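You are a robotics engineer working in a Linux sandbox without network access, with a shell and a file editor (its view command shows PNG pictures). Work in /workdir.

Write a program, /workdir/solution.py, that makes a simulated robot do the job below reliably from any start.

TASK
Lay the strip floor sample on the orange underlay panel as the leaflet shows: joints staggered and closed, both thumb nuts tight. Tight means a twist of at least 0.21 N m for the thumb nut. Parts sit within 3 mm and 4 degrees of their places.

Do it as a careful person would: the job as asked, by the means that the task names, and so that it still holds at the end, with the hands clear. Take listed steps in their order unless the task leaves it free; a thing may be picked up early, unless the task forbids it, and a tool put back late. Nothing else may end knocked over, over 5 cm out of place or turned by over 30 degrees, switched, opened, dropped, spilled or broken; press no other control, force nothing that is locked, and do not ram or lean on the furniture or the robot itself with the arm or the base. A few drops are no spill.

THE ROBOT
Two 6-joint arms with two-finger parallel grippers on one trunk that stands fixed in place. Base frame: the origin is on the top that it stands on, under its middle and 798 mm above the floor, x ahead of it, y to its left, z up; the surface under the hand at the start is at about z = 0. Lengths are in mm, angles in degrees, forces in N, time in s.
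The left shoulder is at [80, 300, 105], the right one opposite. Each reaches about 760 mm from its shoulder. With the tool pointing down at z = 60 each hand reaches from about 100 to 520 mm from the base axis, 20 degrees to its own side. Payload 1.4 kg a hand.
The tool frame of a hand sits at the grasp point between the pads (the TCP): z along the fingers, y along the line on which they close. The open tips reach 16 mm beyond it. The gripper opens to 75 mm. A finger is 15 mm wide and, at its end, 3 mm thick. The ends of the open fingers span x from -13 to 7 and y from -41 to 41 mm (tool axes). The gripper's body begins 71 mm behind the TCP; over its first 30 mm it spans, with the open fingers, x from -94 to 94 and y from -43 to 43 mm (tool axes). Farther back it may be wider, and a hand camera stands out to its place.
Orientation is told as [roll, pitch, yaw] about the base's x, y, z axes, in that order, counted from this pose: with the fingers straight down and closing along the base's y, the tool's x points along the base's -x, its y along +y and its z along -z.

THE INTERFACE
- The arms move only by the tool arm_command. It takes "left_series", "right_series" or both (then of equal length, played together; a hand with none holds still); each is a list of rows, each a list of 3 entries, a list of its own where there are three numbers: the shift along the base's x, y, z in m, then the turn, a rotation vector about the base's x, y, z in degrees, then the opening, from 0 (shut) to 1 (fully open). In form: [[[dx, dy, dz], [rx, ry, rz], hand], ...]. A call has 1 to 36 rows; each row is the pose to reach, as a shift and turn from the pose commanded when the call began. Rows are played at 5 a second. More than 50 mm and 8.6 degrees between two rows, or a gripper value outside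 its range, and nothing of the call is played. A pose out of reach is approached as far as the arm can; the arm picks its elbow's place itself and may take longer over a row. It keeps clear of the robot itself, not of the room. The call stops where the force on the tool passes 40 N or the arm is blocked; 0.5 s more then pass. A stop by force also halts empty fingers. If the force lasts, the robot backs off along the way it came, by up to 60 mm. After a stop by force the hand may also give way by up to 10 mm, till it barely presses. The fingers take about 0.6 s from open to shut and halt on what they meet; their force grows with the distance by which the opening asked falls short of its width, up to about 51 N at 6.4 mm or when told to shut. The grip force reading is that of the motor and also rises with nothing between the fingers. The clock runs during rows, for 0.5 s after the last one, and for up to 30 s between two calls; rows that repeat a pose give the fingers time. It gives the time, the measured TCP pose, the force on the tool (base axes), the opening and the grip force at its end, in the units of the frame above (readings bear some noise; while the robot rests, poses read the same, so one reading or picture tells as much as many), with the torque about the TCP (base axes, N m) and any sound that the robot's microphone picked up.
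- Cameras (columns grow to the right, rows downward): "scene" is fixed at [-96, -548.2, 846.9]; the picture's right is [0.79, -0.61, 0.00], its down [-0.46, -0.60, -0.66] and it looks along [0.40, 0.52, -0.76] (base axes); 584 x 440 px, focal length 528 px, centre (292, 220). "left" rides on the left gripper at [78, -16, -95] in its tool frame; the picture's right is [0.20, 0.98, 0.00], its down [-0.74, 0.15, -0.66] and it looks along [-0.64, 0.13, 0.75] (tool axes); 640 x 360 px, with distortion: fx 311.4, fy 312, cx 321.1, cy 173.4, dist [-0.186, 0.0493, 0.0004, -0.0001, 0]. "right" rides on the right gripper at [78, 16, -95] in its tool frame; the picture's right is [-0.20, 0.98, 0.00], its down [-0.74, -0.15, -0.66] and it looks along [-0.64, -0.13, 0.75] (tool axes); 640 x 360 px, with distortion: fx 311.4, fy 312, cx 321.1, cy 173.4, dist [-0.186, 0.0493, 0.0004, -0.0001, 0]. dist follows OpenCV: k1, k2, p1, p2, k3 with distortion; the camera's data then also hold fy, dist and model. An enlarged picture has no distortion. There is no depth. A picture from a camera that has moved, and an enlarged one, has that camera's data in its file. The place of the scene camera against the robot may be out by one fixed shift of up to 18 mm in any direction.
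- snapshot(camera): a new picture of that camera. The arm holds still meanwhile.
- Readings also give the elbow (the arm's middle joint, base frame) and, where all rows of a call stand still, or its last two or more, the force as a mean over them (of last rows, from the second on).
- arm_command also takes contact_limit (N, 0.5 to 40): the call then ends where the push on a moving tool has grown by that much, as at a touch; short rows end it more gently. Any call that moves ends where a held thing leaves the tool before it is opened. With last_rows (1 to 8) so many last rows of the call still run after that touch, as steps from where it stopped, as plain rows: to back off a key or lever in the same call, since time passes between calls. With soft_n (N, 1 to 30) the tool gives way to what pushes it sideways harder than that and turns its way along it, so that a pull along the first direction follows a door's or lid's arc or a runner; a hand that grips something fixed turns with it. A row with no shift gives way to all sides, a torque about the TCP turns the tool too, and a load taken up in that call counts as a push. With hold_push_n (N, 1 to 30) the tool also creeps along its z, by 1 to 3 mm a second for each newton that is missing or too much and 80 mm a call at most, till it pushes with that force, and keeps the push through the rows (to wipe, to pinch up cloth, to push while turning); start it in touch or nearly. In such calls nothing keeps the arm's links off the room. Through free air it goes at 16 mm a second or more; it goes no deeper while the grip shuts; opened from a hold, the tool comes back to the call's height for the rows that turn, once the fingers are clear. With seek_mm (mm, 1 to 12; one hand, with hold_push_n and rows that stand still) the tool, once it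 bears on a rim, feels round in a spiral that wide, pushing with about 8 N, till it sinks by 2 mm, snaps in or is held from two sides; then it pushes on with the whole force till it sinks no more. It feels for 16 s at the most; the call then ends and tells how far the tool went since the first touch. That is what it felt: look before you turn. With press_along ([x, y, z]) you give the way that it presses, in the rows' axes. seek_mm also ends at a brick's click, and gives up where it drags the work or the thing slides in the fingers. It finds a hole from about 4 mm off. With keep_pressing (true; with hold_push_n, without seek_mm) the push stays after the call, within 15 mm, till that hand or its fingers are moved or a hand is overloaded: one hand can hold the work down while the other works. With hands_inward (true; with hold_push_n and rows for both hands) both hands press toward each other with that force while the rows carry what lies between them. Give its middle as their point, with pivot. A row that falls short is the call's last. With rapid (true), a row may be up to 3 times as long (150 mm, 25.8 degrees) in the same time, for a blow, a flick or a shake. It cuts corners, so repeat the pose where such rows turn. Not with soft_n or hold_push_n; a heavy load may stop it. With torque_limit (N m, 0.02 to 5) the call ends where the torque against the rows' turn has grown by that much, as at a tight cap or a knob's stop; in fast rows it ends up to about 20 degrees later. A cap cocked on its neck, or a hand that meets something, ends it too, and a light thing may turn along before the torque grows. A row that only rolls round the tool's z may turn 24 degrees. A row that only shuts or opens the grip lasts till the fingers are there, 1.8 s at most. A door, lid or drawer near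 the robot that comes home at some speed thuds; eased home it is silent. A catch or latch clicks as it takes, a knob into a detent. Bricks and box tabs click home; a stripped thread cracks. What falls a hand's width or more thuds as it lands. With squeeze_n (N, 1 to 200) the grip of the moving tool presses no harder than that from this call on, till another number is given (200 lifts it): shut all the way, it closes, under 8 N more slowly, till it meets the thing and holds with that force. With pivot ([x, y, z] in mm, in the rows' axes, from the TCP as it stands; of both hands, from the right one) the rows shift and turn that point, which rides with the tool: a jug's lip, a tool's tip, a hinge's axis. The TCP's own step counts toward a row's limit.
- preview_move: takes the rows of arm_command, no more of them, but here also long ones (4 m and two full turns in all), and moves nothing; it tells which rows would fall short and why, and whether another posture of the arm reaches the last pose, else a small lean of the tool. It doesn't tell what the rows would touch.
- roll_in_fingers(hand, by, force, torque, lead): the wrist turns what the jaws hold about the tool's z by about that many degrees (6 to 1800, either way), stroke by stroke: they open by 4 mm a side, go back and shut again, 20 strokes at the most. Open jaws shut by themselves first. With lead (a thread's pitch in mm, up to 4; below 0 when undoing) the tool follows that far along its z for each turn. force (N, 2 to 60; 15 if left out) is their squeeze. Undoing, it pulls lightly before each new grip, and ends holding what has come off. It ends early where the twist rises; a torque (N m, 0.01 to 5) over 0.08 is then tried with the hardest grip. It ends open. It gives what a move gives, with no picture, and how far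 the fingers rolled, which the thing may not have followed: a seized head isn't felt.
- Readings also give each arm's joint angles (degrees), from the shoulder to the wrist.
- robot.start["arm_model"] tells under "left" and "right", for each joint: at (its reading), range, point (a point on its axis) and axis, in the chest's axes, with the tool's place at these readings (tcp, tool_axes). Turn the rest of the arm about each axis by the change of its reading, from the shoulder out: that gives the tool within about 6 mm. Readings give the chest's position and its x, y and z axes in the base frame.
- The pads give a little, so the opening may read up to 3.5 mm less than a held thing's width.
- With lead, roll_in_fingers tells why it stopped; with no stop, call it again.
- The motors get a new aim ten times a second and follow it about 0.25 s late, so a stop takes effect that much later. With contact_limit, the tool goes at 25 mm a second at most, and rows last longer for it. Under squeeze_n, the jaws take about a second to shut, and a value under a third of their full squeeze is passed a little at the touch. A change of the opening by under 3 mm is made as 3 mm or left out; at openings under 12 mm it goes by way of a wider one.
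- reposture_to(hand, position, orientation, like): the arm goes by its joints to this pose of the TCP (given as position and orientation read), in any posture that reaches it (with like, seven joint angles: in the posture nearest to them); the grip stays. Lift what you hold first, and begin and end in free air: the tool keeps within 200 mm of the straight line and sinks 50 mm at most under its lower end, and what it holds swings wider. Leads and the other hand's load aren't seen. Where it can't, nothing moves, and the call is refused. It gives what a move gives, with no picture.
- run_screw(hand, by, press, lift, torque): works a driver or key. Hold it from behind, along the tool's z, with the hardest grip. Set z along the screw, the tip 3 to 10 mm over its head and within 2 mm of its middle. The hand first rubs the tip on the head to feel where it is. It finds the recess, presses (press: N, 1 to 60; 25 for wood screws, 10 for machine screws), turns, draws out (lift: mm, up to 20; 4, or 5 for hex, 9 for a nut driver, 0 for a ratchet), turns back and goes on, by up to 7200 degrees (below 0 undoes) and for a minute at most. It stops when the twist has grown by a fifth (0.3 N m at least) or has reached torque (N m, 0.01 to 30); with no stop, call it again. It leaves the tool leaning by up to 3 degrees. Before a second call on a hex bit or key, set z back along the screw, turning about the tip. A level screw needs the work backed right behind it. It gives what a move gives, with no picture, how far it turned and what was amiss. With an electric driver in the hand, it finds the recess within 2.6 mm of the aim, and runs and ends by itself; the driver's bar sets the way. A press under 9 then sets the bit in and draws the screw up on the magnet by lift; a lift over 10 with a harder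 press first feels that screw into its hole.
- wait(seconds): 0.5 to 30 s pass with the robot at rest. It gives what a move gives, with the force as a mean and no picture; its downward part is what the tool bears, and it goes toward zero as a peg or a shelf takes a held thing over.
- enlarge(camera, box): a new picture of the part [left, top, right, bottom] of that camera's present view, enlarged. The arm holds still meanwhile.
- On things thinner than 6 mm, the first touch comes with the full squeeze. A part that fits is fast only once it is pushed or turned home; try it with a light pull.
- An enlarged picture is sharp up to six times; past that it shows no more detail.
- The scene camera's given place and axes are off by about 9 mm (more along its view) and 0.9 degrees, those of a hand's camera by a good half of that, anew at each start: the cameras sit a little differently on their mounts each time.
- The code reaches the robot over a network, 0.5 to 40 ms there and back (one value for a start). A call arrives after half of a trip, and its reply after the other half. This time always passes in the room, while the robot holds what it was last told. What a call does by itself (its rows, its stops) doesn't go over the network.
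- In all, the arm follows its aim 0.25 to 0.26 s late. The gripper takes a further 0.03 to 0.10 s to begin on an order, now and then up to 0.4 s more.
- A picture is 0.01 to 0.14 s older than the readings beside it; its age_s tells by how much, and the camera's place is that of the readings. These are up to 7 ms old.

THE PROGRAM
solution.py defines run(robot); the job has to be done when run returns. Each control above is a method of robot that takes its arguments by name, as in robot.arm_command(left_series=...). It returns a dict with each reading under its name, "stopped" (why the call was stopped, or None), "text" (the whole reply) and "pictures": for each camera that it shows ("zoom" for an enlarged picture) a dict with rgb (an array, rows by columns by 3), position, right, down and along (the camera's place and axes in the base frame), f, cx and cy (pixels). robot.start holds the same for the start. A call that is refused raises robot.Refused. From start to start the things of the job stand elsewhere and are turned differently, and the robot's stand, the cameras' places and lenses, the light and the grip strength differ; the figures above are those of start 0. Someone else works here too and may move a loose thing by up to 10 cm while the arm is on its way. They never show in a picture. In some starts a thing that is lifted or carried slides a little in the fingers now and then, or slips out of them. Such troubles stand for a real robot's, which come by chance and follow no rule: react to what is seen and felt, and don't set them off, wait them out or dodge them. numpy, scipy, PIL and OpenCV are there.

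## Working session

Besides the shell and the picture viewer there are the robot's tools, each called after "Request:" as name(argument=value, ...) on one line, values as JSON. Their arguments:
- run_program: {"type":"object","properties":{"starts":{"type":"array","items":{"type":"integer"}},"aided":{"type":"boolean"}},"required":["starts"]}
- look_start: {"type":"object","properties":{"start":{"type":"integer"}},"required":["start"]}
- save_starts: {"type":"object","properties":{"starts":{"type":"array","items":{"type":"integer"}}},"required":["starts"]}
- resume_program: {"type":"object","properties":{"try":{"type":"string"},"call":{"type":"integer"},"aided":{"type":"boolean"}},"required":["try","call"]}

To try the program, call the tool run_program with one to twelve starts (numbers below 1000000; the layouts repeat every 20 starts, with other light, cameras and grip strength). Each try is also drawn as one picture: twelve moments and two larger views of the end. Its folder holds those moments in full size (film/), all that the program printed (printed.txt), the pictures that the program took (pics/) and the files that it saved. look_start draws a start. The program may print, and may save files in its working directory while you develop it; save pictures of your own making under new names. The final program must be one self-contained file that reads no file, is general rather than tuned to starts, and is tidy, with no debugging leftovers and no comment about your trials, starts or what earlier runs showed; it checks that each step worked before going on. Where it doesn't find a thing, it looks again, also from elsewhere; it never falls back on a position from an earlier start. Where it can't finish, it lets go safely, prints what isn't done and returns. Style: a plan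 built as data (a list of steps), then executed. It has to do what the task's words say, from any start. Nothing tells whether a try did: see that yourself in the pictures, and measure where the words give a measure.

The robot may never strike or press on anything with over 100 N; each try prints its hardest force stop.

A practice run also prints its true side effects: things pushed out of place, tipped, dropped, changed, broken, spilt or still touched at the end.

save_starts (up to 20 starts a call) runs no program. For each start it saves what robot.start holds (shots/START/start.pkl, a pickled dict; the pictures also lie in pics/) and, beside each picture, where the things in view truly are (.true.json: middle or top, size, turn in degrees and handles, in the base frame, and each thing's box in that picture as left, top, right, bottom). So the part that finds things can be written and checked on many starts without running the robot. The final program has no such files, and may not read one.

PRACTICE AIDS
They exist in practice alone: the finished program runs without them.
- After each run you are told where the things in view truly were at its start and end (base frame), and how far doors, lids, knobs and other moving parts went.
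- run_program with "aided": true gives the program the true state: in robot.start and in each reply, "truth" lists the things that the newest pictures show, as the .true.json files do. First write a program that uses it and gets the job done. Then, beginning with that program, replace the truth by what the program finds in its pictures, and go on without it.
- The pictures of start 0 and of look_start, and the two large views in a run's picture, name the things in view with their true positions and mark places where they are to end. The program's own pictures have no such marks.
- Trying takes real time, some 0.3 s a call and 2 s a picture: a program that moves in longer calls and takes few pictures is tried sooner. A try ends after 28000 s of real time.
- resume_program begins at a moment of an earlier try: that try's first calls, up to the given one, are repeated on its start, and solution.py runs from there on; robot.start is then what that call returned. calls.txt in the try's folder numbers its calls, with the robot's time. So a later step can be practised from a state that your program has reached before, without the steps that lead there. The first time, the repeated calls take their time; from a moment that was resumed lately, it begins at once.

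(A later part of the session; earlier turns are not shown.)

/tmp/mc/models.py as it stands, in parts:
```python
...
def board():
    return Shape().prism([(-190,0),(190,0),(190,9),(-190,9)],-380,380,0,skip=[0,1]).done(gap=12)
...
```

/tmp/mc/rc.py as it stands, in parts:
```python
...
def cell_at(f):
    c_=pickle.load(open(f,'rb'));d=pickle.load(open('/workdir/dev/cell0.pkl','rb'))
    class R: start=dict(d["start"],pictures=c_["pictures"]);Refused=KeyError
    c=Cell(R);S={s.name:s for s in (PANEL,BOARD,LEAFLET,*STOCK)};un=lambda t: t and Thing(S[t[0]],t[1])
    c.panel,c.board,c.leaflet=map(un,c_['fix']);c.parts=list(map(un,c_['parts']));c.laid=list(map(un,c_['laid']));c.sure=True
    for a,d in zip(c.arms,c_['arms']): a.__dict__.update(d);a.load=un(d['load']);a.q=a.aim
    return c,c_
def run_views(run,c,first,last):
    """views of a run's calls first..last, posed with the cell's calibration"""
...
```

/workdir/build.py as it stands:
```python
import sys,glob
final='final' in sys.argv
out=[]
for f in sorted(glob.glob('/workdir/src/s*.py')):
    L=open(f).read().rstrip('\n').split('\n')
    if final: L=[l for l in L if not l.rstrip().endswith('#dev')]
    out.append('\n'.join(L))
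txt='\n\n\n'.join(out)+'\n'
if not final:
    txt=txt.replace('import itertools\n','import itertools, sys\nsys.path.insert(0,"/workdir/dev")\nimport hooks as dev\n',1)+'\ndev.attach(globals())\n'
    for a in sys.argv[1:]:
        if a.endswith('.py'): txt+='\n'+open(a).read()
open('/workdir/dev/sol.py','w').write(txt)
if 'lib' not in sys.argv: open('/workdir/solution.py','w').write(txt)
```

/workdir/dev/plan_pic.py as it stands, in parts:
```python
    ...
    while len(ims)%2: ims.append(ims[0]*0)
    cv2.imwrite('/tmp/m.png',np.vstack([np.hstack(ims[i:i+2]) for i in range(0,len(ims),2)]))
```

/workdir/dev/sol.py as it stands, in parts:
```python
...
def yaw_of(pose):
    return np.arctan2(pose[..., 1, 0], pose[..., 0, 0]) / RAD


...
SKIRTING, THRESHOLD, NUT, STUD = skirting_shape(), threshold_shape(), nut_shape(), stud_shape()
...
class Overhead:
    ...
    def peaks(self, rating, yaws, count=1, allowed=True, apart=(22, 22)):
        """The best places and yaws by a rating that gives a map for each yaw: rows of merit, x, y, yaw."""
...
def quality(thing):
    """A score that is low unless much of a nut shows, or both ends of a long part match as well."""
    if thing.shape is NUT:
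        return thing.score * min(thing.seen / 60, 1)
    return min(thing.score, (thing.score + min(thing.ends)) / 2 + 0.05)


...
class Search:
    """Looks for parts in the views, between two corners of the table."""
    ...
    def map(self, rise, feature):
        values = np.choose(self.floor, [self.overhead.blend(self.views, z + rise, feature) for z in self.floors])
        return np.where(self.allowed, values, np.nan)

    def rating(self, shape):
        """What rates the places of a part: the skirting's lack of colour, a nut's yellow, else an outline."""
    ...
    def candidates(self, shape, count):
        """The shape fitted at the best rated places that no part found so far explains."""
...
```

Request:
run_program(starts=[300,301,302,303,304,305,306,307,308,310,312,219], aided=true)

```text
start 300: the program ran to its end; ended at 1818 s after 778 calls; force stops 0; side effects: none; picture: runs/024_start300/film.png
truly, at the start (base frame, mm): underlay panel middle [327.0, 56.0, 36.0], turned -89.0 degrees; long floor strip middle [186.0, 276.0, 18.0], turned -70.0 degrees; short floor strip middle [143.0, -49.0, 18.0], turned -64.0 degrees; short floor strip middle [293.0, -339.0, 16.0], turned -92.0 degrees; long floor strip middle [288.0, 291.0, 18.0], turned -90.0 degrees; long floor strip middle [370.0, 293.0, 18.0], turned -89.0 degrees; short floor strip middle [208.0, -180.0, 18.0], turned -100.0 degrees; short floor strip middle [408.0, -213.0, 18.0], turned -151.0 degrees; long floor strip middle [480.0, 312.0, 18.0], turned 0.0 degrees; skirting board middle [306.0, 404.0, 34.0], turned 1.0 degrees; threshold bar middle [494.0, -332.0, 15.0], turned 178.0 degrees; thumb nut middle [518.0, 395.0, 12.0], turned -25.0 degrees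; blue work board middle [328.0, 56.0, 5.0], turned -89.0 degrees; strip floor leaflet middle [676.0, 124.0, 133.0], turned -87.0 degrees; spirit level middle [630.0, -515.0, 26.0], turned 0.0 degrees
truly, at the end (base frame, mm): underlay panel middle [328.0, 56.0, 36.0], turned -89.0 degrees; long floor strip middle [274.0, 8.0, 41.0], turned -89.0 degrees; short floor strip middle [320.0, -16.0, 41.0], turned -89.0 degrees; short floor strip middle [272.0, 128.0, 41.0], turned -89.0 degrees; long floor strip middle [317.0, 104.0, 41.0], turned -89.0 degrees; long floor strip middle [364.0, 10.0, 41.0], turned -89.0 degrees; short floor strip middle [362.0, 130.0, 41.0], turned -89.0 degrees; short floor strip middle [410.0, -14.0, 41.0], turned -89.0 degrees; long floor strip middle [407.0, 105.0, 41.0], turned -89.0 degrees; skirting board middle [306.0, 404.0, 34.0], turned 1.0 degrees; threshold bar middle [494.0, -332.0, 15.0], turned 178.0 degrees; thumb nut middle [519.0, 395.0, 11.0], turned -29.0 degrees; thumb nut middle [517.0, -204.0, 16.0], turned -82.0 degrees; spirit level middle [630.0, -515.0, 26.0], turned 0.0 degrees
skirting: no skirting is to be found
skirting: no skirting is to be found
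skirting: no skirting is to be found
skirting: no skirting is to be found
skirting: no skirting is to be found
skirting: no skirting is to be found
skirting: no skirting is to be found
skirting: no skirting is to be found
Stopped: too many setbacks. Not done: skirting; threshold bar; left thumb nut; right thumb nut.
cpu 379.9

start 301: the program ran to its end; ended at 1418 s after 657 calls; force stops 0; side effects: none; picture: runs/024_start301/film.png
truly, at the start (base frame, mm): underlay panel middle [341.0, -100.0, 36.0], turned -90.0 degrees; long floor strip middle [265.0, 141.0, 18.0], turned -114.0 degrees; short floor strip middle [185.0, -324.0, 18.0], turned 37.0 degrees; short floor strip middle [412.0, -490.0, 16.0], turned -178.0 degrees; long floor strip middle [142.0, 116.0, 16.0], turned -96.0 degrees; long floor strip middle [388.0, 136.0, 18.0], turned -90.0 degrees; short floor strip middle [232.0, -443.0, 18.0], turned 61.0 degrees; short floor strip middle [536.0, -388.0, 17.0], turned 142.0 degrees; long floor strip middle [471.0, 136.0, 18.0], turned -89.0 degrees; skirting board middle [327.0, 249.0, 34.0], turned 0.0 degrees; threshold bar middle [315.0, -493.0, 17.0], turned 91.0 degrees; thumb nut middle [545.0, 211.0, 8.0], turned 148.0 degrees; thumb nut middle [383.0, -431.0, 16.0], turned -172.0 degrees; blue work board middle [342.0, -100.0, 5.0], turned -90.0 degrees; strip floor leaflet middle [682.0, -105.0, 133.0], turned -88.0 degrees; spirit level middle [630.0, -665.0, 26.0], turned 0.0 degrees
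truly, at the end (base frame, mm): underlay panel middle [342.0, -99.0, 36.0], turned -90.0 degrees; short floor strip middle [378.0, -26.0, 41.0], turned -90.0 degrees; long floor strip middle [287.0, -146.0, 41.0], turned -90.0 degrees; long floor strip middle [377.0, -147.0, 41.0], turned -90.0 degrees; short floor strip middle [422.0, -171.0, 41.0], turned -90.0 degrees; short floor strip middle [332.0, -171.0, 41.0], turned -90.0 degrees; long floor strip middle [333.0, -51.0, 41.0], turned -90.0 degrees; skirting board middle [452.0, -100.0, 75.0], turned -91.0 degrees; threshold bar middle [242.0, -99.0, 41.0], turned -91.0 degrees; thumb nut middle [241.0, -188.0, 57.0], turned 96.0 degrees
The floor sample is laid, and both thumb nuts are tight.
cpu 68.0

start 302: the program ran to its end; ended at 1496 s after 738 calls; force stops 0; side effects: none; picture: runs/024_start302/film.png
truly, at the start (base frame, mm): underlay panel middle [385.0, -168.0, 36.0], turned -90.0 degrees; long floor strip middle [244.0, 66.0, 18.0], turned 133.0 degrees; short floor strip middle [342.0, -385.0, 18.0], turned -118.0 degrees; short floor strip middle [191.0, -245.0, 17.0], turned -111.0 degrees; long floor strip middle [351.0, 68.0, 18.0], turned -91.0 degrees; long floor strip middle [433.0, 68.0, 18.0], turned -90.0 degrees; short floor strip middle [431.0, -379.0, 18.0], turned -89.0 degrees; short floor strip middle [513.0, -379.0, 18.0], turned -90.0 degrees; long floor strip middle [515.0, 67.0, 18.0], turned -89.0 degrees; skirting board middle [372.0, 181.0, 34.0], turned 0.0 degrees; threshold bar middle [384.0, -523.0, 18.0], turned -18.0 degrees; thumb nut middle [482.0, 247.0, 7.0], turned 125.0 degrees; thumb nut middle [555.0, -545.0, 16.0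], turned -85.0 degrees; blue work board middle [385.0, -168.0, 5.0], turned -90.0 degrees; strip floor leaflet middle [730.0, -183.0, 133.0], turned -84.0 degrees
truly, at the end (base frame, mm): underlay panel middle [381.0, -171.0, 36.0], turned -89.0 degrees; long floor strip middle [417.0, -217.0, 41.0], turned -89.0 degrees; short floor strip middle [462.0, -241.0, 41.0], turned -89.0 degrees; short floor strip middle [372.0, -243.0, 41.0], turned -89.0 degrees; long floor strip middle [461.0, -121.0, 41.0], turned -89.0 degrees; long floor strip middle [371.0, -123.0, 41.0], turned -89.0 degrees; short floor strip middle [415.0, -97.0, 41.0], turned -89.0 degrees; short floor strip middle [325.0, -98.0, 41.0], turned -89.0 degrees; long floor strip middle [327.0, -218.0, 41.0], turned -89.0 degrees; skirting board middle [492.0, -169.0, 75.0], turned -89.0 degrees; threshold bar middle [281.0, -173.0, 41.0], turned -89.0 degrees; thumb nut middle [279.0, -82.0, 57.0], turned 171.0 degrees; thumb nut middle [282.0, -262.0, 57.0], turned -25.0 degrees
row 3, left strip: the long strip isn't where it was
left thumb nut: the way is out of the left arm's reach
right thumb nut: the fingers slipped off the thumb nut
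The floor sample is laid, and both thumb nuts are tight.
cpu 79.9

start 303: the program ran to its end; ended at 1525 s after 720 calls; force stops 0; side effects: none; picture: runs/024_start303/film.png
truly, at the start (base frame, mm): underlay panel middle [302.0, 16.0, 36.0], turned 79.0 degrees; long floor strip middle [203.0, 269.0, 18.0], turned 6.0 degrees; short floor strip middle [296.0, -377.0, 16.0], turned 4.0 degrees; short floor strip middle [214.0, -192.0, 18.0], turned 105.0 degrees; long floor strip middle [345.0, 247.0, 18.0], turned -97.0 degrees; long floor strip middle [426.0, 239.0, 18.0], turned -96.0 degrees; short floor strip middle [383.0, -206.0, 18.0], turned -94.0 degrees; short floor strip middle [465.0, -214.0, 18.0], turned -96.0 degrees; long floor strip middle [508.0, 231.0, 18.0], turned -94.0 degrees; skirting board middle [376.0, 358.0, 34.0], turned -6.0 degrees; threshold bar middle [312.0, -304.0, 18.0], turned -6.0 degrees; thumb nut middle [561.0, 368.0, 16.0], turned -68.0 degrees; thumb nut middle [425.0, -387.0, 12.0], turned -141.0 degrees; blue work board middle [357.0, 9.0, 5.0], turned -96.0 degrees; spirit level middle [680.0, -565.0, 26.0], turned 0.0 degrees; strip floor leaflet middle [725.0, -33.0, 133.0], turned -90.0 degrees
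truly, at the end (base frame, mm): underlay panel middle [304.0, 17.0, 36.0], turned 79.0 degrees; long floor strip middle [368.0, 52.0, 41.0], turned 78.0 degrees; short floor strip middle [240.0, 103.0, 41.0], turned 78.0 degrees; short floor strip middle [329.0, 85.0, 41.0], turned 78.0 degrees; long floor strip middle [216.0, -15.0, 41.0], turned 79.0 degrees; long floor strip middle [280.0, 71.0, 41.0], turned 78.0 degrees; short floor strip middle [344.0, -66.0, 41.0], turned 78.0 degrees; short floor strip middle [255.0, -47.0, 41.0], turned 79.0 degrees; skirting board middle [196.0, 39.0, 75.0], turned 78.0 degrees; threshold bar middle [403.0, -3.0, 41.0], turned 79.0 degrees; thumb nut middle [420.0, 85.0, 57.0], turned -48.0 degrees; thumb nut middle [385.0, -91.0, 57.0], turned 57.0 degrees
row 2, right strip: the long strip doesn't go down between its neighbours
The floor sample is laid, and both thumb nuts are tight.
cpu 89.5

start 304: the program ran to its end; ended at 1693 s after 844 calls; force stops 0; side effects: none; picture: runs/024_start304/film.png
truly, at the start (base frame, mm): underlay panel middle [406.0, -2.0, 36.0], turned 180.0 degrees; long floor strip middle [191.0, 239.0, 16.0], turned -78.0 degrees; short floor strip middle [202.0, -278.0, 18.0], turned -86.0 degrees; short floor strip middle [328.0, -203.0, 18.0], turned -45.0 degrees; long floor strip middle [357.0, 236.0, 18.0], turned -91.0 degrees; long floor strip middle [438.0, 236.0, 18.0], turned -90.0 degrees; short floor strip middle [221.0, -126.0, 18.0], turned -106.0 degrees; short floor strip middle [562.0, -370.0, 18.0], turned 48.0 degrees; long floor strip middle [563.0, 336.0, 18.0], turned 107.0 degrees; skirting board middle [327.0, 403.0, 32.0], turned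 25.0 degrees; threshold bar middle [347.0, -394.0, 17.0], turned 128.0 degrees; thumb nut middle [480.0, 395.0, 7.0], turned 31.0 degrees; thumb nut middle [470.0, -388.0, 11.0], turned 8.0 degrees; blue work board middle [392.0, 0.0, 5.0], turned -90.0 degrees; spirit level middle [680.0, -565.0, 26.0], turned 0.0 degrees; strip floor leaflet middle [732.0, -47.0, 133.0], turned -94.0 degrees
truly, at the end (base frame, mm): underlay panel middle [407.0, -3.0, 36.0], turned 179.0 degrees; long floor strip middle [454.0, -84.0, 41.0], turned 179.0 degrees; short floor strip middle [480.0, -40.0, 41.0], turned 179.0 degrees; short floor strip middle [336.0, 9.0, 41.0], turned 179.0 degrees; long floor strip middle [456.0, 6.0, 41.0], turned 179.0 degrees; long floor strip middle [360.0, -37.0, 41.0], turned 179.0 degrees; short floor strip middle [334.0, -81.0, 41.0], turned 179.0 degrees; short floor strip middle [482.0, 50.0, 41.0], turned 179.0 degrees; long floor strip middle [362.0, 53.0, 41.0], turned 179.0 degrees; skirting board middle [405.0, -113.0, 75.0], turned 179.0 degrees; threshold bar middle [409.0, 97.0, 41.0], turned 179.0 degrees; thumb nut middle [500.0, 95.0, 57.0], turned -62.0 degrees; thumb nut middle [320.0, 100.0, 57.0], turned -154.0 degrees
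row 2, right strip: the joint of the long strip doesn't close
row 3, right strip: the short strip doesn't go down between its neighbours
The floor sample is laid, and both thumb nuts are tight.
cpu 85.9

start 305: the program ran to its end; ended at 1404 s after 686 calls; force stops 0; side effects: none; picture: runs/024_start305/film.png
truly, at the start (base frame, mm): underlay panel middle [330.0, -132.0, 36.0], turned -89.0 degrees; long floor strip middle [161.0, 72.0, 18.0], turned 156.0 degrees; short floor strip middle [179.0, -340.0, 18.0], turned 118.0 degrees; short floor strip middle [299.0, -343.0, 18.0], turned -88.0 degrees; long floor strip middle [292.0, 104.0, 18.0], turned -90.0 degrees; long floor strip middle [374.0, 105.0, 18.0], turned -89.0 degrees; short floor strip middle [381.0, -342.0, 18.0], turned -88.0 degrees; short floor strip middle [462.0, -341.0, 18.0], turned -89.0 degrees; long floor strip middle [521.0, 214.0, 17.0], turned -4.0 degrees; skirting board middle [310.0, 217.0, 34.0], turned 1.0 degrees; threshold bar middle [342.0, -526.0, 17.0], turned -71.0 degrees; thumb nut middle [524.0, 152.0, 12.0], turned 2.0 degrees; thumb nut middle [496.0, -500.0, 16.0], turned 95.0 degrees; blue work board middle [331.0, -132.0, 5.0], turned -89.0 degrees; strip floor leaflet middle [674.0, -157.0, 133.0], turned -84.0 degrees
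truly, at the end (base frame, mm): underlay panel middle [329.0, -132.0, 36.0], turned -90.0 degrees; long floor strip middle [365.0, -180.0, 41.0], turned -89.0 degrees; short floor strip middle [274.0, -59.0, 41.0], turned -89.0 degrees; short floor strip middle [364.0, -59.0, 41.0], turned -89.0 degrees; long floor strip middle [409.0, -83.0, 41.0], turned -89.0 degrees; long floor strip middle [275.0, -179.0, 41.0], turned -89.0 degrees; short floor strip middle [410.0, -203.0, 41.0], turned -90.0 degrees; short floor strip middle [320.0, -204.0, 41.0], turned -89.0 degrees; long floor strip middle [319.0, -84.0, 41.0], turned -89.0 degrees; skirting board middle [439.0, -130.0, 75.0], turned -89.0 degrees; threshold bar middle [229.0, -132.0, 41.0], turned -89.0 degrees; thumb nut middle [229.0, -223.0, 57.0], turned -49.0 degrees
row 1, left strip: the long strip slipped out of the fingers
skirting: the panel isn't where it was
The floor sample is laid, and both thumb nuts are tight.
cpu 81.0

start 306: the program ran to its end; ended at 1513 s after 709 calls; force stops 0; side effects: none; picture: runs/024_start306/film.png
truly, at the start (base frame, mm): underlay panel middle [392.0, -102.0, 36.0], turned -90.0 degrees; long floor strip middle [213.0, 147.0, 18.0], turned -86.0 degrees; short floor strip middle [228.0, -322.0, 18.0], turned -125.0 degrees; short floor strip middle [406.0, -313.0, 18.0], turned 140.0 degrees; long floor strip middle [356.0, 134.0, 18.0], turned -91.0 degrees; long floor strip middle [438.0, 134.0, 18.0], turned -90.0 degrees; short floor strip middle [196.0, -170.0, 17.0], turned 155.0 degrees; short floor strip middle [451.0, -489.0, 16.0], turned -5.0 degrees; long floor strip middle [530.0, 156.0, 18.0], turned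 95.0 degrees; skirting board middle [316.0, 300.0, 31.0], turned 19.0 degrees; threshold bar middle [379.0, -418.0, 18.0], turned 0.0 degrees; thumb nut middle [568.0, 278.0, 16.0], turned -107.0 degrees; thumb nut middle [572.0, -426.0, 16.0], turned 50.0 degrees; blue work board middle [392.0, -102.0, 5.0], turned -90.0 degrees; strip floor leaflet middle [742.0, -132.0, 133.0], turned -87.0 degrees
truly, at the end (base frame, mm): underlay panel middle [392.0, -100.0, 36.0], turned -90.0 degrees; short floor strip middle [472.0, -172.0, 41.0], turned -90.0 degrees; long floor strip middle [426.0, -147.0, 41.0], turned -90.0 degrees; long floor strip middle [381.0, -52.0, 41.0], turned -90.0 degrees; short floor strip middle [382.0, -172.0, 41.0], turned -90.0 degrees; short floor strip middle [336.0, -27.0, 41.0], turned -90.0 degrees; long floor strip middle [336.0, -147.0, 41.0], turned -90.0 degrees; skirting board middle [502.0, -101.0, 75.0], turned -90.0 degrees; threshold bar middle [291.0, -100.0, 41.0], turned -90.0 degrees; thumb nut middle [291.0, -190.0, 57.0], turned -146.0 degrees; thumb nut middle [292.0, -10.0, 57.0], turned 172.0 degrees
skirting: the panel isn't where it was
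The floor sample is laid, and both thumb nuts are tight.
cpu 78.7

start 307: the program ran to its end; ended at 1669 s after 811 calls; force stops 0; side effects: none; picture: runs/024_start307/film.png
truly, at the start (base frame, mm): underlay panel middle [391.0, -50.0, 36.0], turned -90.0 degrees; long floor strip middle [195.0, 203.0, 17.0], turned 37.0 degrees; short floor strip middle [193.0, -241.0, 16.0], turned -101.0 degrees; short floor strip middle [297.0, -250.0, 18.0], turned -125.0 degrees; long floor strip middle [332.0, 196.0, 18.0], turned 99.0 degrees; long floor strip middle [438.0, 186.0, 18.0], turned -90.0 degrees; short floor strip middle [309.0, -385.0, 18.0], turned -150.0 degrees; short floor strip middle [461.0, -272.0, 18.0], turned -96.0 degrees; long floor strip middle [521.0, 186.0, 18.0], turned -89.0 degrees; skirting board middle [377.0, 299.0, 34.0], turned 0.0 degrees; threshold bar middle [562.0, -441.0, 16.0], turned 171.0 degrees; thumb nut middle [404.0, 349.0, 7.0], turned -151.0 degrees; thumb nut middle [387.0, -252.0, 16.0], turned -97.0 degrees; blue work board middle [392.0, -50.0, 5.0], turned -90.0 degrees; strip floor leaflet middle [722.0, -26.0, 133.0], turned -84.0 degrees; spirit level middle [680.0, -615.0, 26.0], turned 0.0 degrees
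truly, at the end (base frame, mm): underlay panel middle [392.0, -50.0, 36.0], turned -90.0 degrees; long floor strip middle [383.0, -1.0, 41.0], turned -90.0 degrees; short floor strip middle [338.0, 24.0, 41.0], turned -90.0 degrees; short floor strip middle [382.0, -121.0, 41.0], turned -90.0 degrees; long floor strip middle [337.0, -96.0, 41.0], turned -90.0 degrees; long floor strip middle [473.0, -2.0, 41.0], turned -90.0 degrees; short floor strip middle [472.0, -122.0, 41.0], turned -90.0 degrees; short floor strip middle [428.0, 23.0, 41.0], turned -90.0 degrees; long floor strip middle [427.0, -97.0, 41.0], turned -90.0 degrees; skirting board middle [503.0, -51.0, 75.0], turned -90.0 degrees; threshold bar middle [293.0, -49.0, 41.0], turned -90.0 degrees; thumb nut middle [292.0, 41.0, 57.0], turned -37.0 degrees; thumb nut middle [291.0, -139.0, 57.0], turned -94.0 degrees
row 4, left strip: the fingers don't get down round the short strip
row 4, left strip: the fingers don't get down round the short strip
row 4, left strip: the fingers don't get down round the short strip
row 4, left strip: the fingers don't get down round the short strip
The floor sample is laid, and both thumb nuts are tight.
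cpu 90.2

start 308: the program ran to its end; ended at 1454 s after 709 calls; force stops 0; side effects: none; picture: runs/024_start308/film.png
truly, at the start (base frame, mm): underlay panel middle [391.0, -150.0, 36.0], turned -90.0 degrees; long floor strip middle [208.0, 133.0, 18.0], turned 92.0 degrees; short floor strip middle [195.0, -264.0, 16.0], turned 91.0 degrees; short floor strip middle [357.0, -361.0, 18.0], turned -89.0 degrees; long floor strip middle [195.0, -86.0, 17.0], turned -114.0 degrees; long floor strip middle [373.0, 37.0, 18.0], turned -2.0 degrees; short floor strip middle [439.0, -361.0, 18.0], turned -89.0 degrees; short floor strip middle [521.0, -361.0, 18.0], turned -90.0 degrees; long floor strip middle [521.0, 86.0, 18.0], turned -89.0 degrees; skirting board middle [380.0, 244.0, 33.0], turned -153.0 degrees; threshold bar middle [414.0, -548.0, 17.0], turned -81.0 degrees; thumb nut middle [574.0, 219.0, 16.0], turned 24.0 degrees; thumb nut middle [556.0, -144.0, 16.0], turned -3.0 degrees; blue work board middle [392.0, -150.0, 5.0], turned -90.0 degrees; strip floor leaflet middle [732.0, -131.0, 133.0], turned -85.0 degrees
truly, at the end (base frame, mm): underlay panel middle [391.0, -151.0, 36.0], turned -90.0 degrees; long floor strip middle [426.0, -198.0, 41.0], turned -90.0 degrees; short floor strip middle [336.0, -77.0, 41.0], turned -90.0 degrees; short floor strip middle [471.0, -223.0, 41.0], turned -90.0 degrees; long floor strip middle [471.0, -102.0, 41.0], turned -90.0 degrees; long floor strip middle [381.0, -102.0, 41.0], turned -90.0 degrees; short floor strip middle [426.0, -77.0, 41.0], turned -90.0 degrees; short floor strip middle [381.0, -222.0, 41.0], turned -90.0 degrees; long floor strip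 middle [336.0, -197.0, 41.0], turned -90.0 degrees; skirting board middle [502.0, -150.0, 75.0], turned -90.0 degrees; threshold bar middle [291.0, -151.0, 41.0], turned -90.0 degrees; thumb nut middle [291.0, -241.0, 57.0], turned -54.0 degrees; thumb nut middle [291.0, -61.0, 57.0], turned 9.0 degrees
The floor sample is laid, and both thumb nuts are tight.
cpu 78.5

start 310: the program ran to its end; ended at 1493 s after 717 calls; force stops 0; side effects: none; picture: runs/024_start310/film.png
truly, at the start (base frame, mm): underlay panel middle [358.0, 15.0, 36.0], turned -90.0 degrees; long floor strip middle [204.0, 253.0, 18.0], turned 83.0 degrees; short floor strip middle [206.0, -180.0, 18.0], turned 45.0 degrees; short floor strip middle [322.0, -196.0, 18.0], turned -89.0 degrees; long floor strip middle [324.0, 251.0, 18.0], turned -91.0 degrees; long floor strip middle [406.0, 251.0, 18.0], turned -90.0 degrees; short floor strip middle [404.0, -196.0, 18.0], turned -89.0 degrees; short floor strip middle [510.0, -287.0, 18.0], turned -96.0 degrees; long floor strip middle [488.0, 250.0, 18.0], turned -89.0 degrees; skirting board middle [458.0, 383.0, 34.0], turned -8.0 degrees; threshold bar middle [342.0, -301.0, 18.0], turned 0.0 degrees; thumb nut middle [674.0, 279.0, 7.0], turned -105.0 degrees; thumb nut middle [397.0, -393.0, 7.0], turned 88.0 degrees; blue work board middle [358.0, 15.0, 5.0], turned -90.0 degrees; spirit level middle [680.0, -565.0, 26.0], turned 0.0 degrees; strip floor leaflet middle [687.0, 2.0, 133.0], turned -88.0 degrees
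truly, at the end (base frame, mm): underlay panel middle [360.0, 14.0, 36.0], turned -90.0 degrees; long floor strip middle [304.0, -33.0, 41.0], turned -90.0 degrees; short floor strip middle [305.0, 87.0, 41.0], turned -90.0 degrees; short floor strip middle [439.0, -58.0, 41.0], turned -90.0 degrees; long floor strip middle [440.0, 62.0, 41.0], turned -90.0 degrees; long floor strip middle [395.0, -33.0, 41.0], turned -90.0 degrees; short floor strip middle [349.0, -58.0, 41.0], turned -90.0 degrees; short floor strip middle [396.0, 87.0, 41.0], turned -90.0 degrees; long floor strip middle [350.0, 62.0, 41.0], turned -90.0 degrees; skirting board middle [470.0, 13.0, 75.0], turned -90.0 degrees; threshold bar middle [260.0, 15.0, 41.0], turned -90.0 degrees; thumb nut middle [259.0, -76.0, 57.0], turned 85.0 degrees; thumb nut middle [260.0, 104.0, 57.0], turned -93.0 degrees; spirit level middle [680.0, -565.0, 26.0], turned 0.0 degrees
row 2, left strip: the short strip slipped out of the fingers
The floor sample is laid, and both thumb nuts are tight.
cpu 82.0

start 312: the program ran to its end; ended at 2013 s after 1085 calls; force stops 0; side effects: none; picture: runs/024_start312/film.png
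truly, at the start (base frame, mm): underlay panel middle [454.0, 5.0, 36.0], turned 89.0 degrees; long floor strip middle [189.0, 247.0, 15.0], turned -92.0 degrees; short floor strip middle [204.0, -189.0, 18.0], turned -23.0 degrees; short floor strip middle [212.0, 83.0, 18.0], turned 130.0 degrees; long floor strip middle [305.0, 247.0, 18.0], turned -121.0 degrees; long floor strip middle [437.0, 239.0, 18.0], turned -91.0 degrees; short floor strip middle [433.0, -208.0, 18.0], turned -89.0 degrees; short floor strip middle [515.0, -209.0, 18.0], turned -91.0 degrees; long floor strip middle [519.0, 238.0, 18.0], turned -89.0 degrees; skirting board middle [377.0, 353.0, 34.0], turned 0.0 degrees; threshold bar middle [319.0, -337.0, 18.0], turned 100.0 degrees; thumb nut middle [547.0, 354.0, 16.0], turned -90.0 degrees; thumb nut middle [533.0, -384.0, 12.0], turned 57.0 degrees; blue work board middle [389.0, 3.0, 5.0], turned -90.0 degrees; strip floor leaflet middle [715.0, 47.0, 133.0], turned -91.0 degrees; spirit level middle [680.0, -565.0, 26.0], turned 0.0 degrees
truly, at the end (base frame, mm): underlay panel middle [457.0, 3.0, 36.0], turned 89.0 degrees; long floor strip middle [467.0, -44.0, 41.0], turned 89.0 degrees; short floor strip middle [468.0, 76.0, 41.0], turned 89.0 degrees; short floor strip middle [378.0, 77.0, 41.0], turned 89.0 degrees; long floor strip middle [376.0, -43.0, 41.0], turned 89.0 degrees; long floor strip middle [423.0, 52.0, 41.0], turned 89.0 degrees; short floor strip middle [421.0, -68.0, 41.0], turned 89.0 degrees; short floor strip middle [512.0, -69.0, 41.0], turned 90.0 degrees; long floor strip middle [513.0, 51.0, 41.0], turned 89.0 degrees; skirting board middle [347.0, 6.0, 75.0], turned 89.0 degrees; threshold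 bar middle [557.0, 3.0, 41.0], turned 90.0 degrees; thumb nut middle [556.0, -88.0, 57.0], turned 97.0 degrees; thumb nut middle [284.0, -11.0, 16.0], turned 119.0 degrees
right thumb nut: the left camera can't get a view
right thumb nut: the left camera can't get a view
right thumb nut: the left camera can't get a view
right thumb nut: the left camera can't get a view
right thumb nut: the left camera can't get a view
right thumb nut: the left camera can't get a view
right thumb nut: the left camera can't get a view
right thumb nut: the left camera can't get a view
Stopped: too many setbacks. Not done: right thumb nut.
cpu 113.6

start 219: the program ran to its end; ended at 2195 s after 1116 calls; force stops 0; side effects: none; picture: runs/024_start219/film.png
truly, at the start (base frame, mm): underlay panel middle [448.0, -167.0, 36.0], turned 89.0 degrees; long floor strip middle [185.0, 95.0, 16.0], turned -16.0 degrees; short floor strip middle [222.0, -365.0, 18.0], turned 172.0 degrees; short floor strip middle [357.0, -361.0, 18.0], turned -89.0 degrees; long floor strip middle [357.0, 86.0, 18.0], turned -91.0 degrees; long floor strip middle [438.0, 86.0, 18.0], turned -90.0 degrees; short floor strip middle [457.0, -370.0, 18.0], turned 150.0 degrees; short floor strip middle [588.0, -403.0, 17.0], turned -171.0 degrees; long floor strip middle [521.0, 86.0, 18.0], turned -89.0 degrees; skirting board middle [377.0, 199.0, 34.0], turned 0.0 degrees; threshold bar middle [337.0, -548.0, 17.0], turned 43.0 degrees; thumb nut middle [552.0, 237.0, 12.0], turned 179.0 degrees; thumb nut middle [554.0, -518.0, 16.0], turned -120.0 degrees; blue work board middle [392.0, -150.0, 5.0], turned -90.0 degrees; strip floor leaflet middle [719.0, -78.0, 133.0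], turned -88.0 degrees
truly, at the end (base frame, mm): underlay panel middle [448.0, -169.0, 36.0], turned 89.0 degrees; long floor strip middle [366.0, -215.0, 41.0], turned 89.0 degrees; short floor strip middle [411.0, -241.0, 41.0], turned 89.0 degrees; short floor strip middle [369.0, -94.0, 41.0], turned 89.0 degrees; long floor strip middle [414.0, -121.0, 41.0], turned 89.0 degrees; long floor strip middle [456.0, -217.0, 41.0], turned 89.0 degrees; short floor strip middle [459.0, -96.0, 41.0], turned 89.0 degrees; short floor strip middle [501.0, -244.0, 41.0], turned 89.0 degrees; long floor strip middle [504.0, -124.0, 41.0], turned 89.0 degrees; skirting board middle [337.0, -167.0, 75.0], turned 89.0 degrees; threshold bar middle [548.0, -172.0, 41.0], turned 88.0 degrees; thumb nut middle [336.0, -651.0, 14.0], turned 124.0 degrees; thumb nut middle [546.0, -262.0, 57.0], turned -83.0 degrees
threshold bar: the panel isn't where it was
threshold bar: the panel isn't where it was
right thumb nut: the stud isn't where it was
right thumb nut: the thumb nut slipped out of the fingers
right thumb nut: the stud isn't where it was
right thumb nut: the stud isn't where it was
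right thumb nut: the stud isn't where it was
right thumb nut: the thumb nut slipped out of the fingers
right thumb nut: no thumb nut is to be found
right thumb nut: no thumb nut is to be found
Stopped: too many setbacks. Not done: right thumb nut.
cpu 154.3
```

```bash
cd /workdir; cat dev/lg; grep -c layout /tmp/mc1.txt; grep -B2 -E "FAIL|Error" /tmp/mc1.txt | cut -c1-260 | head -120
```

```text
#!/bin/bash
# lg run [pattern to drop]
d=$(ls -d /workdir/runs/*_start$1 | tail -1); grep -v -E "^(learn|spot|misses|leaflet|board|stock| +-?[0-9]|${2:-zzz})" $d/log.txt | sed -E 's/ +/ /g; s/\[ /[/g' | cut -c1-170
120
layout 22
   move short strip None inf True
   FAIL row 4, left strip the short strip had to be drawn nearer []
--
layout 35
   move short strip None inf True
   FAIL row 4, left strip the short strip had to be drawn nearer []
--
layout 40
   move thumb nut None inf True
   FAIL right thumb nut no grip reaches the thumb nut [([528.0, -257.0, 7.0], 0)]
--
layout 41
   move short strip None inf True
   FAIL row 4, left strip no grip reaches the short strip [([128.0, -370.0, 15.0], 53)]
--
layout 42
   move short strip None inf True
   FAIL row 4, left strip the short strip had to be drawn nearer []
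--
layout 50
   move thumb nut None inf True
   FAIL right thumb nut no grip reaches the thumb nut [([747.0, 311.0, 7.0], 0)]
--
layout 55
   move short strip None inf True
   FAIL row 4, left strip the short strip had to be drawn nearer []
--
layout 57
   move thumb nut None inf True
   FAIL right thumb nut no grip reaches the thumb nut [([555.0, 155.0, 7.0], 0)]
--
layout 61
   move short strip None inf True
   FAIL row 4, left strip no way to push the short strip [([637.0, -381.0, 9.0], 128)]
--
layout 73
   move short strip None inf True
   FAIL row 4, left strip the short strip had to be drawn nearer []
--
panel [ 481. -153.] 94 moved [('skirting', 363.0, 302.0, 25.0, 18), ('long strip', 382.0, 170.0, 18.0, -111), ('short strip', 542.0, -325.0, 18.0, 178)]
layout 79
   FAIL threshold bar no hand reaches the place of the threshold bar [([405.0, -544.0, 16.0], 48)]
--
layout 80
   move long strip None inf True
   FAIL row 4, right strip no grip reaches the long strip [([141.0, 288.0, 9.0], -92)]
--
layout 84
   move long strip None inf True
   FAIL row 4, right strip the long strip had to be drawn nearer []
--
layout 95
   move short strip None inf True
   FAIL row 4, left strip the short strip had to be drawn nearer []
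--
layout 98
   move long strip None inf True
   FAIL row 4, right strip the long strip had to be drawn nearer []
--
layout 111
   move long strip None inf True
   FAIL row 4, right strip no grip reaches the long strip [([151.0, 293.0, 13.0], -93)]
--
layout 115
   move short strip None inf True
   FAIL row 4, left strip the short strip had to be drawn nearer []
--
panel [ 481. -133.] 94 moved [('long strip', 579.0, 118.0, 18.0, -65), ('long strip', 335.0, 83.0, 18.0, -67), ('threshold bar', 369.0, -486.0, 18.0, 32)]
layout 119
   FAIL threshold bar no hand reaches the place of the threshold bar [([369.0, -486.0, 18.0], 32)]
   FAIL right thumb nut the thumb nut can't be brought to its place [([260.0, -120.0, 16.0], -165)]
--
layout 129
   move short strip None inf True
   FAIL row 4, left strip the short strip had to be drawn nearer []
   move skirting left 39.8 True
   move skirting left 39.8 True
   FAIL skirting the way is out of the left arm's reach [([455.0, 30.0, 75.0], 30)]
--
layout 130
   move thumb nut None inf True
   FAIL right thumb nut no grip reaches the thumb nut [([747.0, 278.0, 7.0], 0)]
--
panel [407. -49.] -90 moved [('long strip', 386.0, 247.0, 18.0, -98), ('short strip', 331.0, -241.0, 18.0, -90)]
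layout 134
   FAIL skirting the left arm can't get out of the way [([350.0, -120.0, 75.0], -90)]
   FAIL threshold bar the left arm can't get out of the way [([394.0, -366.0, 17.0], 0)]
   FAIL left thumb nut the left arm can't get out of the way [([607.0, 194.0, 8.0], 0), ([549.0, -441.0, 8.0], 90)]
   FAIL right thumb nut the left camera can't get a view [([607.0, 194.0, 8.0], 0)]
--
layout 135
   move short strip None inf True
   FAIL row 4, left strip the short strip had to be drawn nearer []
```

```bash
cd /workdir; grep -E "stock|board|leaflet|TROUBLE" runs/024_start300/log.txt | cut -c1-330 | head -30
```

```text
board 0.72 [334.89  47.87  -0.33] -90.40616328782484
leaflet [0.74 0.7  0.73 0.7  0.5  0.5  0.51 0.5 ] [589.7  103.33   1.89] -88.84625702375396
stock [('lon', 384.0, 283.0, 16.0, -90, np.float64(0.83)), ('lon', 301.0, 283.0, 17.0, -92, np.float64(0.79)), ('lon', 494.0, 300.0, 16.0, -1, np.float64(0.72)), ('lon', 199.0, 271.0, 17.0, -71, np.float64(0.72)), ('thr', 490.0, -348.0, 15.0, 176, np.float64(0.67)), ('sho', 288.0, -349.0, 15.0, -93, np.float64(0.74)), ('sho', 20
stock [('lon', 384.0, 282.0, 16.0, -91, np.float64(0.84)), ('lon', 301.0, 283.0, 17.0, -92, np.float64(0.8)), ('lon', 494.0, 300.0, 16.0, -1, np.float64(0.73)), ('lon', 199.0, 271.0, 17.0, -71, np.float64(0.71)), ('thr', 490.0, -347.0, 15.0, 176, np.float64(0.7)), ('sho', 288.0, -349.0, 15.0, -93, np.float64(0.72)), ('sho', 209.
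stock [('lon', 384.0, 282.0, 16.0, -91, np.float64(0.84)), ('lon', 301.0, 283.0, 17.0, -92, np.float64(0.83)), ('lon', 494.0, 300.0, 16.0, -1, np.float64(0.72)), ('lon', 199.0, 271.0, 16.0, -71, np.float64(0.73)), ('thr', 490.0, -347.0, 16.0, 176, np.float64(0.72)), ('sho', 288.0, -349.0, 15.0, -93, np.float64(0.77)), ('sho', 20
stock [('lon', 384.0, 282.0, 16.0, -91, np.float64(0.81)), ('lon', 301.0, 283.0, 17.0, -92, np.float64(0.83)), ('lon', 495.0, 300.0, 16.0, -1, np.float64(0.68)), ('lon', 199.0, 271.0, 16.0, -71, np.float64(0.73)), ('thr', 490.0, -347.0, 16.0, 176, np.float64(0.72)), ('sho', 289.0, -349.0, 15.0, -94, np.float64(0.76)), ('sho', 20
TROUBLE skirting no skirting is to be found
stock [('thr', 490.0, -347.0, 16.0, 177, np.float64(0.7)), ('thu', 518.0, -220.0, 17.0, 0, np.float64(0.69)), ('thu', 535.0, 379.0, 11.0, 177, np.float64(0.74))]
stock [('thr', 490.0, -347.0, 16.0, 177, np.float64(0.73)), ('thu', 518.0, -220.0, 16.0, 0, np.float64(0.71)), ('thu', 535.0, 380.0, 12.0, 176, np.float64(0.73))]
stock [('thr', 490.0, -347.0, 16.0, 177, np.float64(0.72)), ('thu', 517.0, -220.0, 17.0, 0, np.float64(0.67)), ('thu', 535.0, 379.0, 12.0, 175, np.float64(0.74))]
stock [('thr', 490.0, -347.0, 16.0, 177, np.float64(0.72)), ('thu', 517.0, -220.0, 16.0, 0, np.float64(0.68)), ('thu', 534.0, 380.0, 13.0, 175, np.float64(0.75))]
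TROUBLE skirting no skirting is to be found
stock [('thr', 491.0, -347.0, 13.0, 177, np.float64(0.72)), ('thu', 517.0, -219.0, 17.0, 0, np.float64(0.7)), ('thu', 533.0, 380.0, 14.0, 174, np.float64(0.66))]
stock [('thr', 491.0, -347.0, 13.0, 177, np.float64(0.72)), ('thu', 518.0, -220.0, 15.0, 1, np.float64(0.75)), ('thu', 534.0, 381.0, 12.0, 174, np.float64(0.69))]
stock [('thr', 491.0, -347.0, 13.0, 177, np.float64(0.72)), ('thu', 519.0, -220.0, 14.0, 1, np.float64(0.76)), ('thu', 535.0, 381.0, 10.0, 174, np.float64(0.7))]
stock [('thr', 491.0, -347.0, 13.0, 177, np.float64(0.72)), ('thu', 519.0, -220.0, 14.0, 1, np.float64(0.74)), ('thu', 535.0, 381.0, 10.0, 174, np.float64(0.72))]
TROUBLE skirting no skirting is to be found
stock [('thr', 491.0, -348.0, 12.0, 177, np.float64(0.71)), ('thu', 518.0, -220.0, 15.0, 1, np.float64(0.78)), ('thu', 535.0, 382.0, 11.0, 172, np.float64(0.72))]
stock [('thr', 490.0, -348.0, 14.0, 176, np.float64(0.7)), ('thu', 519.0, -220.0, 14.0, 1, np.float64(0.77)), ('thu', 534.0, 380.0, 13.0, 171, np.float64(0.74))]
stock [('thr', 490.0, -347.0, 15.0, 176, np.float64(0.69)), ('thu', 519.0, -219.0, 14.0, 2, np.float64(0.74)), ('thu', 535.0, 382.0, 12.0, 171, np.float64(0.73))]
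stock [('thr', 490.0, -347.0, 15.0, 176, np.float64(0.67)), ('thu', 519.0, -219.0, 14.0, 2, np.float64(0.75)), ('thu', 535.0, 382.0, 11.0, 172, np.float64(0.72))]
TROUBLE skirting no skirting is to be found
stock [('thr', 490.0, -348.0, 14.0, 177, np.float64(0.67)), ('thu', 519.0, -220.0, 13.0, 2, np.float64(0.72)), ('thu', 535.0, 379.0, 11.0, 171, np.float64(0.67))]
stock [('thr', 490.0, -347.0, 15.0, 177, np.float64(0.69)), ('thu', 519.0, -220.0, 14.0, 2, np.float64(0.71)), ('thu', 535.0, 379.0, 11.0, 171, np.float64(0.68))]
stock [('thr', 491.0, -347.0, 15.0, 177, np.float64(0.73)), ('thu', 518.0, -220.0, 14.0, 2, np.float64(0.75)), ('thu', 535.0, 379.0, 12.0, 171, np.float64(0.71))]
stock [('thr', 491.0, -347.0, 15.0, 177, np.float64(0.73)), ('thu', 518.0, -220.0, 15.0, 3, np.float64(0.76)), ('thu', 535.0, 379.0, 12.0, 171, np.float64(0.71))]
TROUBLE skirting no skirting is to be found
stock [('thr', 490.0, -347.0, 15.0, 177, np.float64(0.68)), ('thu', 519.0, -220.0, 13.0, 3, np.float64(0.72)), ('thu', 535.0, 382.0, 11.0, 169, np.float64(0.76))]
stock [('thr', 490.0, -347.0, 14.0, 177, np.float64(0.66)), ('thu', 520.0, -220.0, 12.0, 2, np.float64(0.77)), ('thu', 535.0, 382.0, 12.0, 170, np.float64(0.69))]
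stock [('thr', 491.0, -347.0, 14.0, 177, np.float64(0.68)), ('thu', 519.0, -220.0, 13.0, 2, np.float64(0.74)), ('thu', 535.0, 382.0, 12.0, 170, np.float64(0.68))]
```

View /workdir/runs/024_start300/film.png

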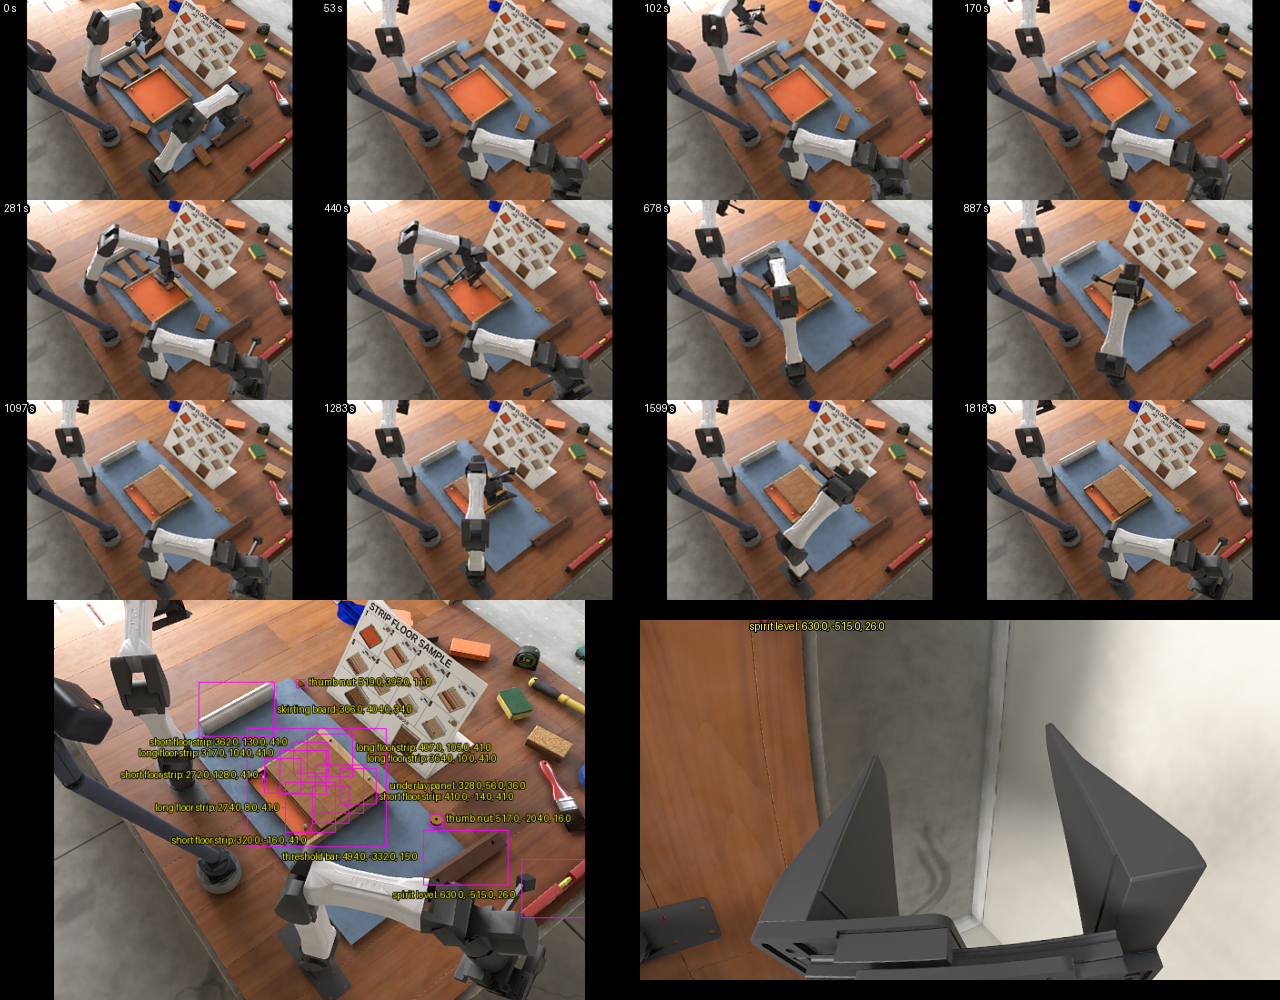

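```bash
cd /workdir/dev; export OMP_NUM_THREADS=1 OPENBLAS_NUM_THREADS=1; python3 ../build.py lib 2>/dev/null; cd /workdir; python3 build.py lib; cd dev; cat det.sh; ls ../runs/024_start300/ck*; cat > r1.py <<'E'
from rc import *
import os,cv2
run='/workdir/runs/024_start300'
c,k=cell_at(sorted(glob.glob(run+'/ck_*'))[0]);V=run_views(run,c,0,k['n']);print(len(V))
os.chdir('/tmp');c.parts=[]
middle=c.board.centre
S=Search(c,V,np.array([0,middle[1]-600,0]),middle+(370,600,0),True)
white=S.map(24, lambda red, green, blue: green * np.clip(1.4 - np.abs((blue - red) / (red + green + blue) + 0.045) / 0.06, 0, 1))
hue=S.map(24, lambda red, green, blue: (blue - red) / (red + green + blue))
print(S.overhead.peaks(S.rating(SKIRTING),range(0,180,3),6,S.allowed,(30,22)))
for t in S.candidates(SKIRTING,1): print(t.centre,yaw_of(t.pose),t.score,quality(t),t.merit)
rgb=np.stack([S.map(24,lambda r,g,b,i=i:(b,g,r)[i]) for i in range(3)],-1)
cv2.imwrite('/tmp/m.png',np.concatenate([np.nan_to_num(rgb),np.nan_to_num(white)[...,None].repeat(3,-1),np.nan_to_num(hue*800+128)[...,None].repeat(3,-1)],1)[::-1].clip(0,255).astype(np.uint8))
i=np.argmin(np.abs(S.overhead.xs[0]-320));j=np.argmin(np.abs(S.overhead.ys[:,0]-396));print(hue[j-15:j+15,i])
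E
python3 r1.py
```

```text
cd /workdir; export OMP_NUM_THREADS=1 OPENBLAS_NUM_THREADS=1; python3 build.py lib; cd dev; (python3 d2.py 100 101 102 103 104 105 106 107 > /tmp/a.txt 2>&1 &  python3 d2.py 108 109 110 111 112 113 114 115 > /tmp/b.txt 2>&1; wait); cat /tmp/a.txt /tmp/b.txt
../runs/024_start300/ck_0094.pkl
../runs/024_start300/ck_0125.pkl
../runs/024_start300/ck_0164.pkl
../runs/024_start300/ck_0203.pkl
../runs/024_start300/ck_0233.pkl
../runs/024_start300/ck_0263.pkl
../runs/024_start300/ck_0294.pkl
../runs/024_start300/ck_0330.pkl
../runs/024_start300/ck_0384.pkl
40
[(np.float64(49.89152908325195), np.float64(576.0), np.float64(-0.12747544722799375), np.float64(96.0)), (np.float64(47.297542572021484), np.float64(582.0), np.float64(-34.127475447227994), np.float64(96.0)), (np.float64(42.4533576965332), np.float64(586.0), np.float64(-64.127475447228), np.float64(93.0)), (np.float64(35.834075927734375), np.float64(570.0), np.float64(37.872524552772006), np.float64(90.0)), (np.float64(34.72616195678711), np.float64(588.0), np.float64(-94.127475447228), np.float64(90.0)), (np.float64(34.25605392456055), np.float64(570.0), np.float64(77.872524552772), np.float64(90.0))]
[549.9    5.93  22.78] -90.27024321488733 0.42592018103080737 0.3716581532310638 49.89152908325195
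[567.67 -37.52   6.39] -88.54358745455764 0.38690690051493626 0.3070922345448987 47.297542572021484
[609.48 -64.95  10.55] -88.17285270646917 0.41595061046115384 0.3513870077659026 42.4533576965332
[0.13 0.13 0.14 0.13 0.14 0.13 0.13 0.12 0.09 0.03 0.01 0.02 0.02 0.02 0.02 0.02 0.02 0.03 0.03 0.03 0.04 0.05 0.08 0.12 0.14 0.14 0.13 0.13 0.11 0.06]
```

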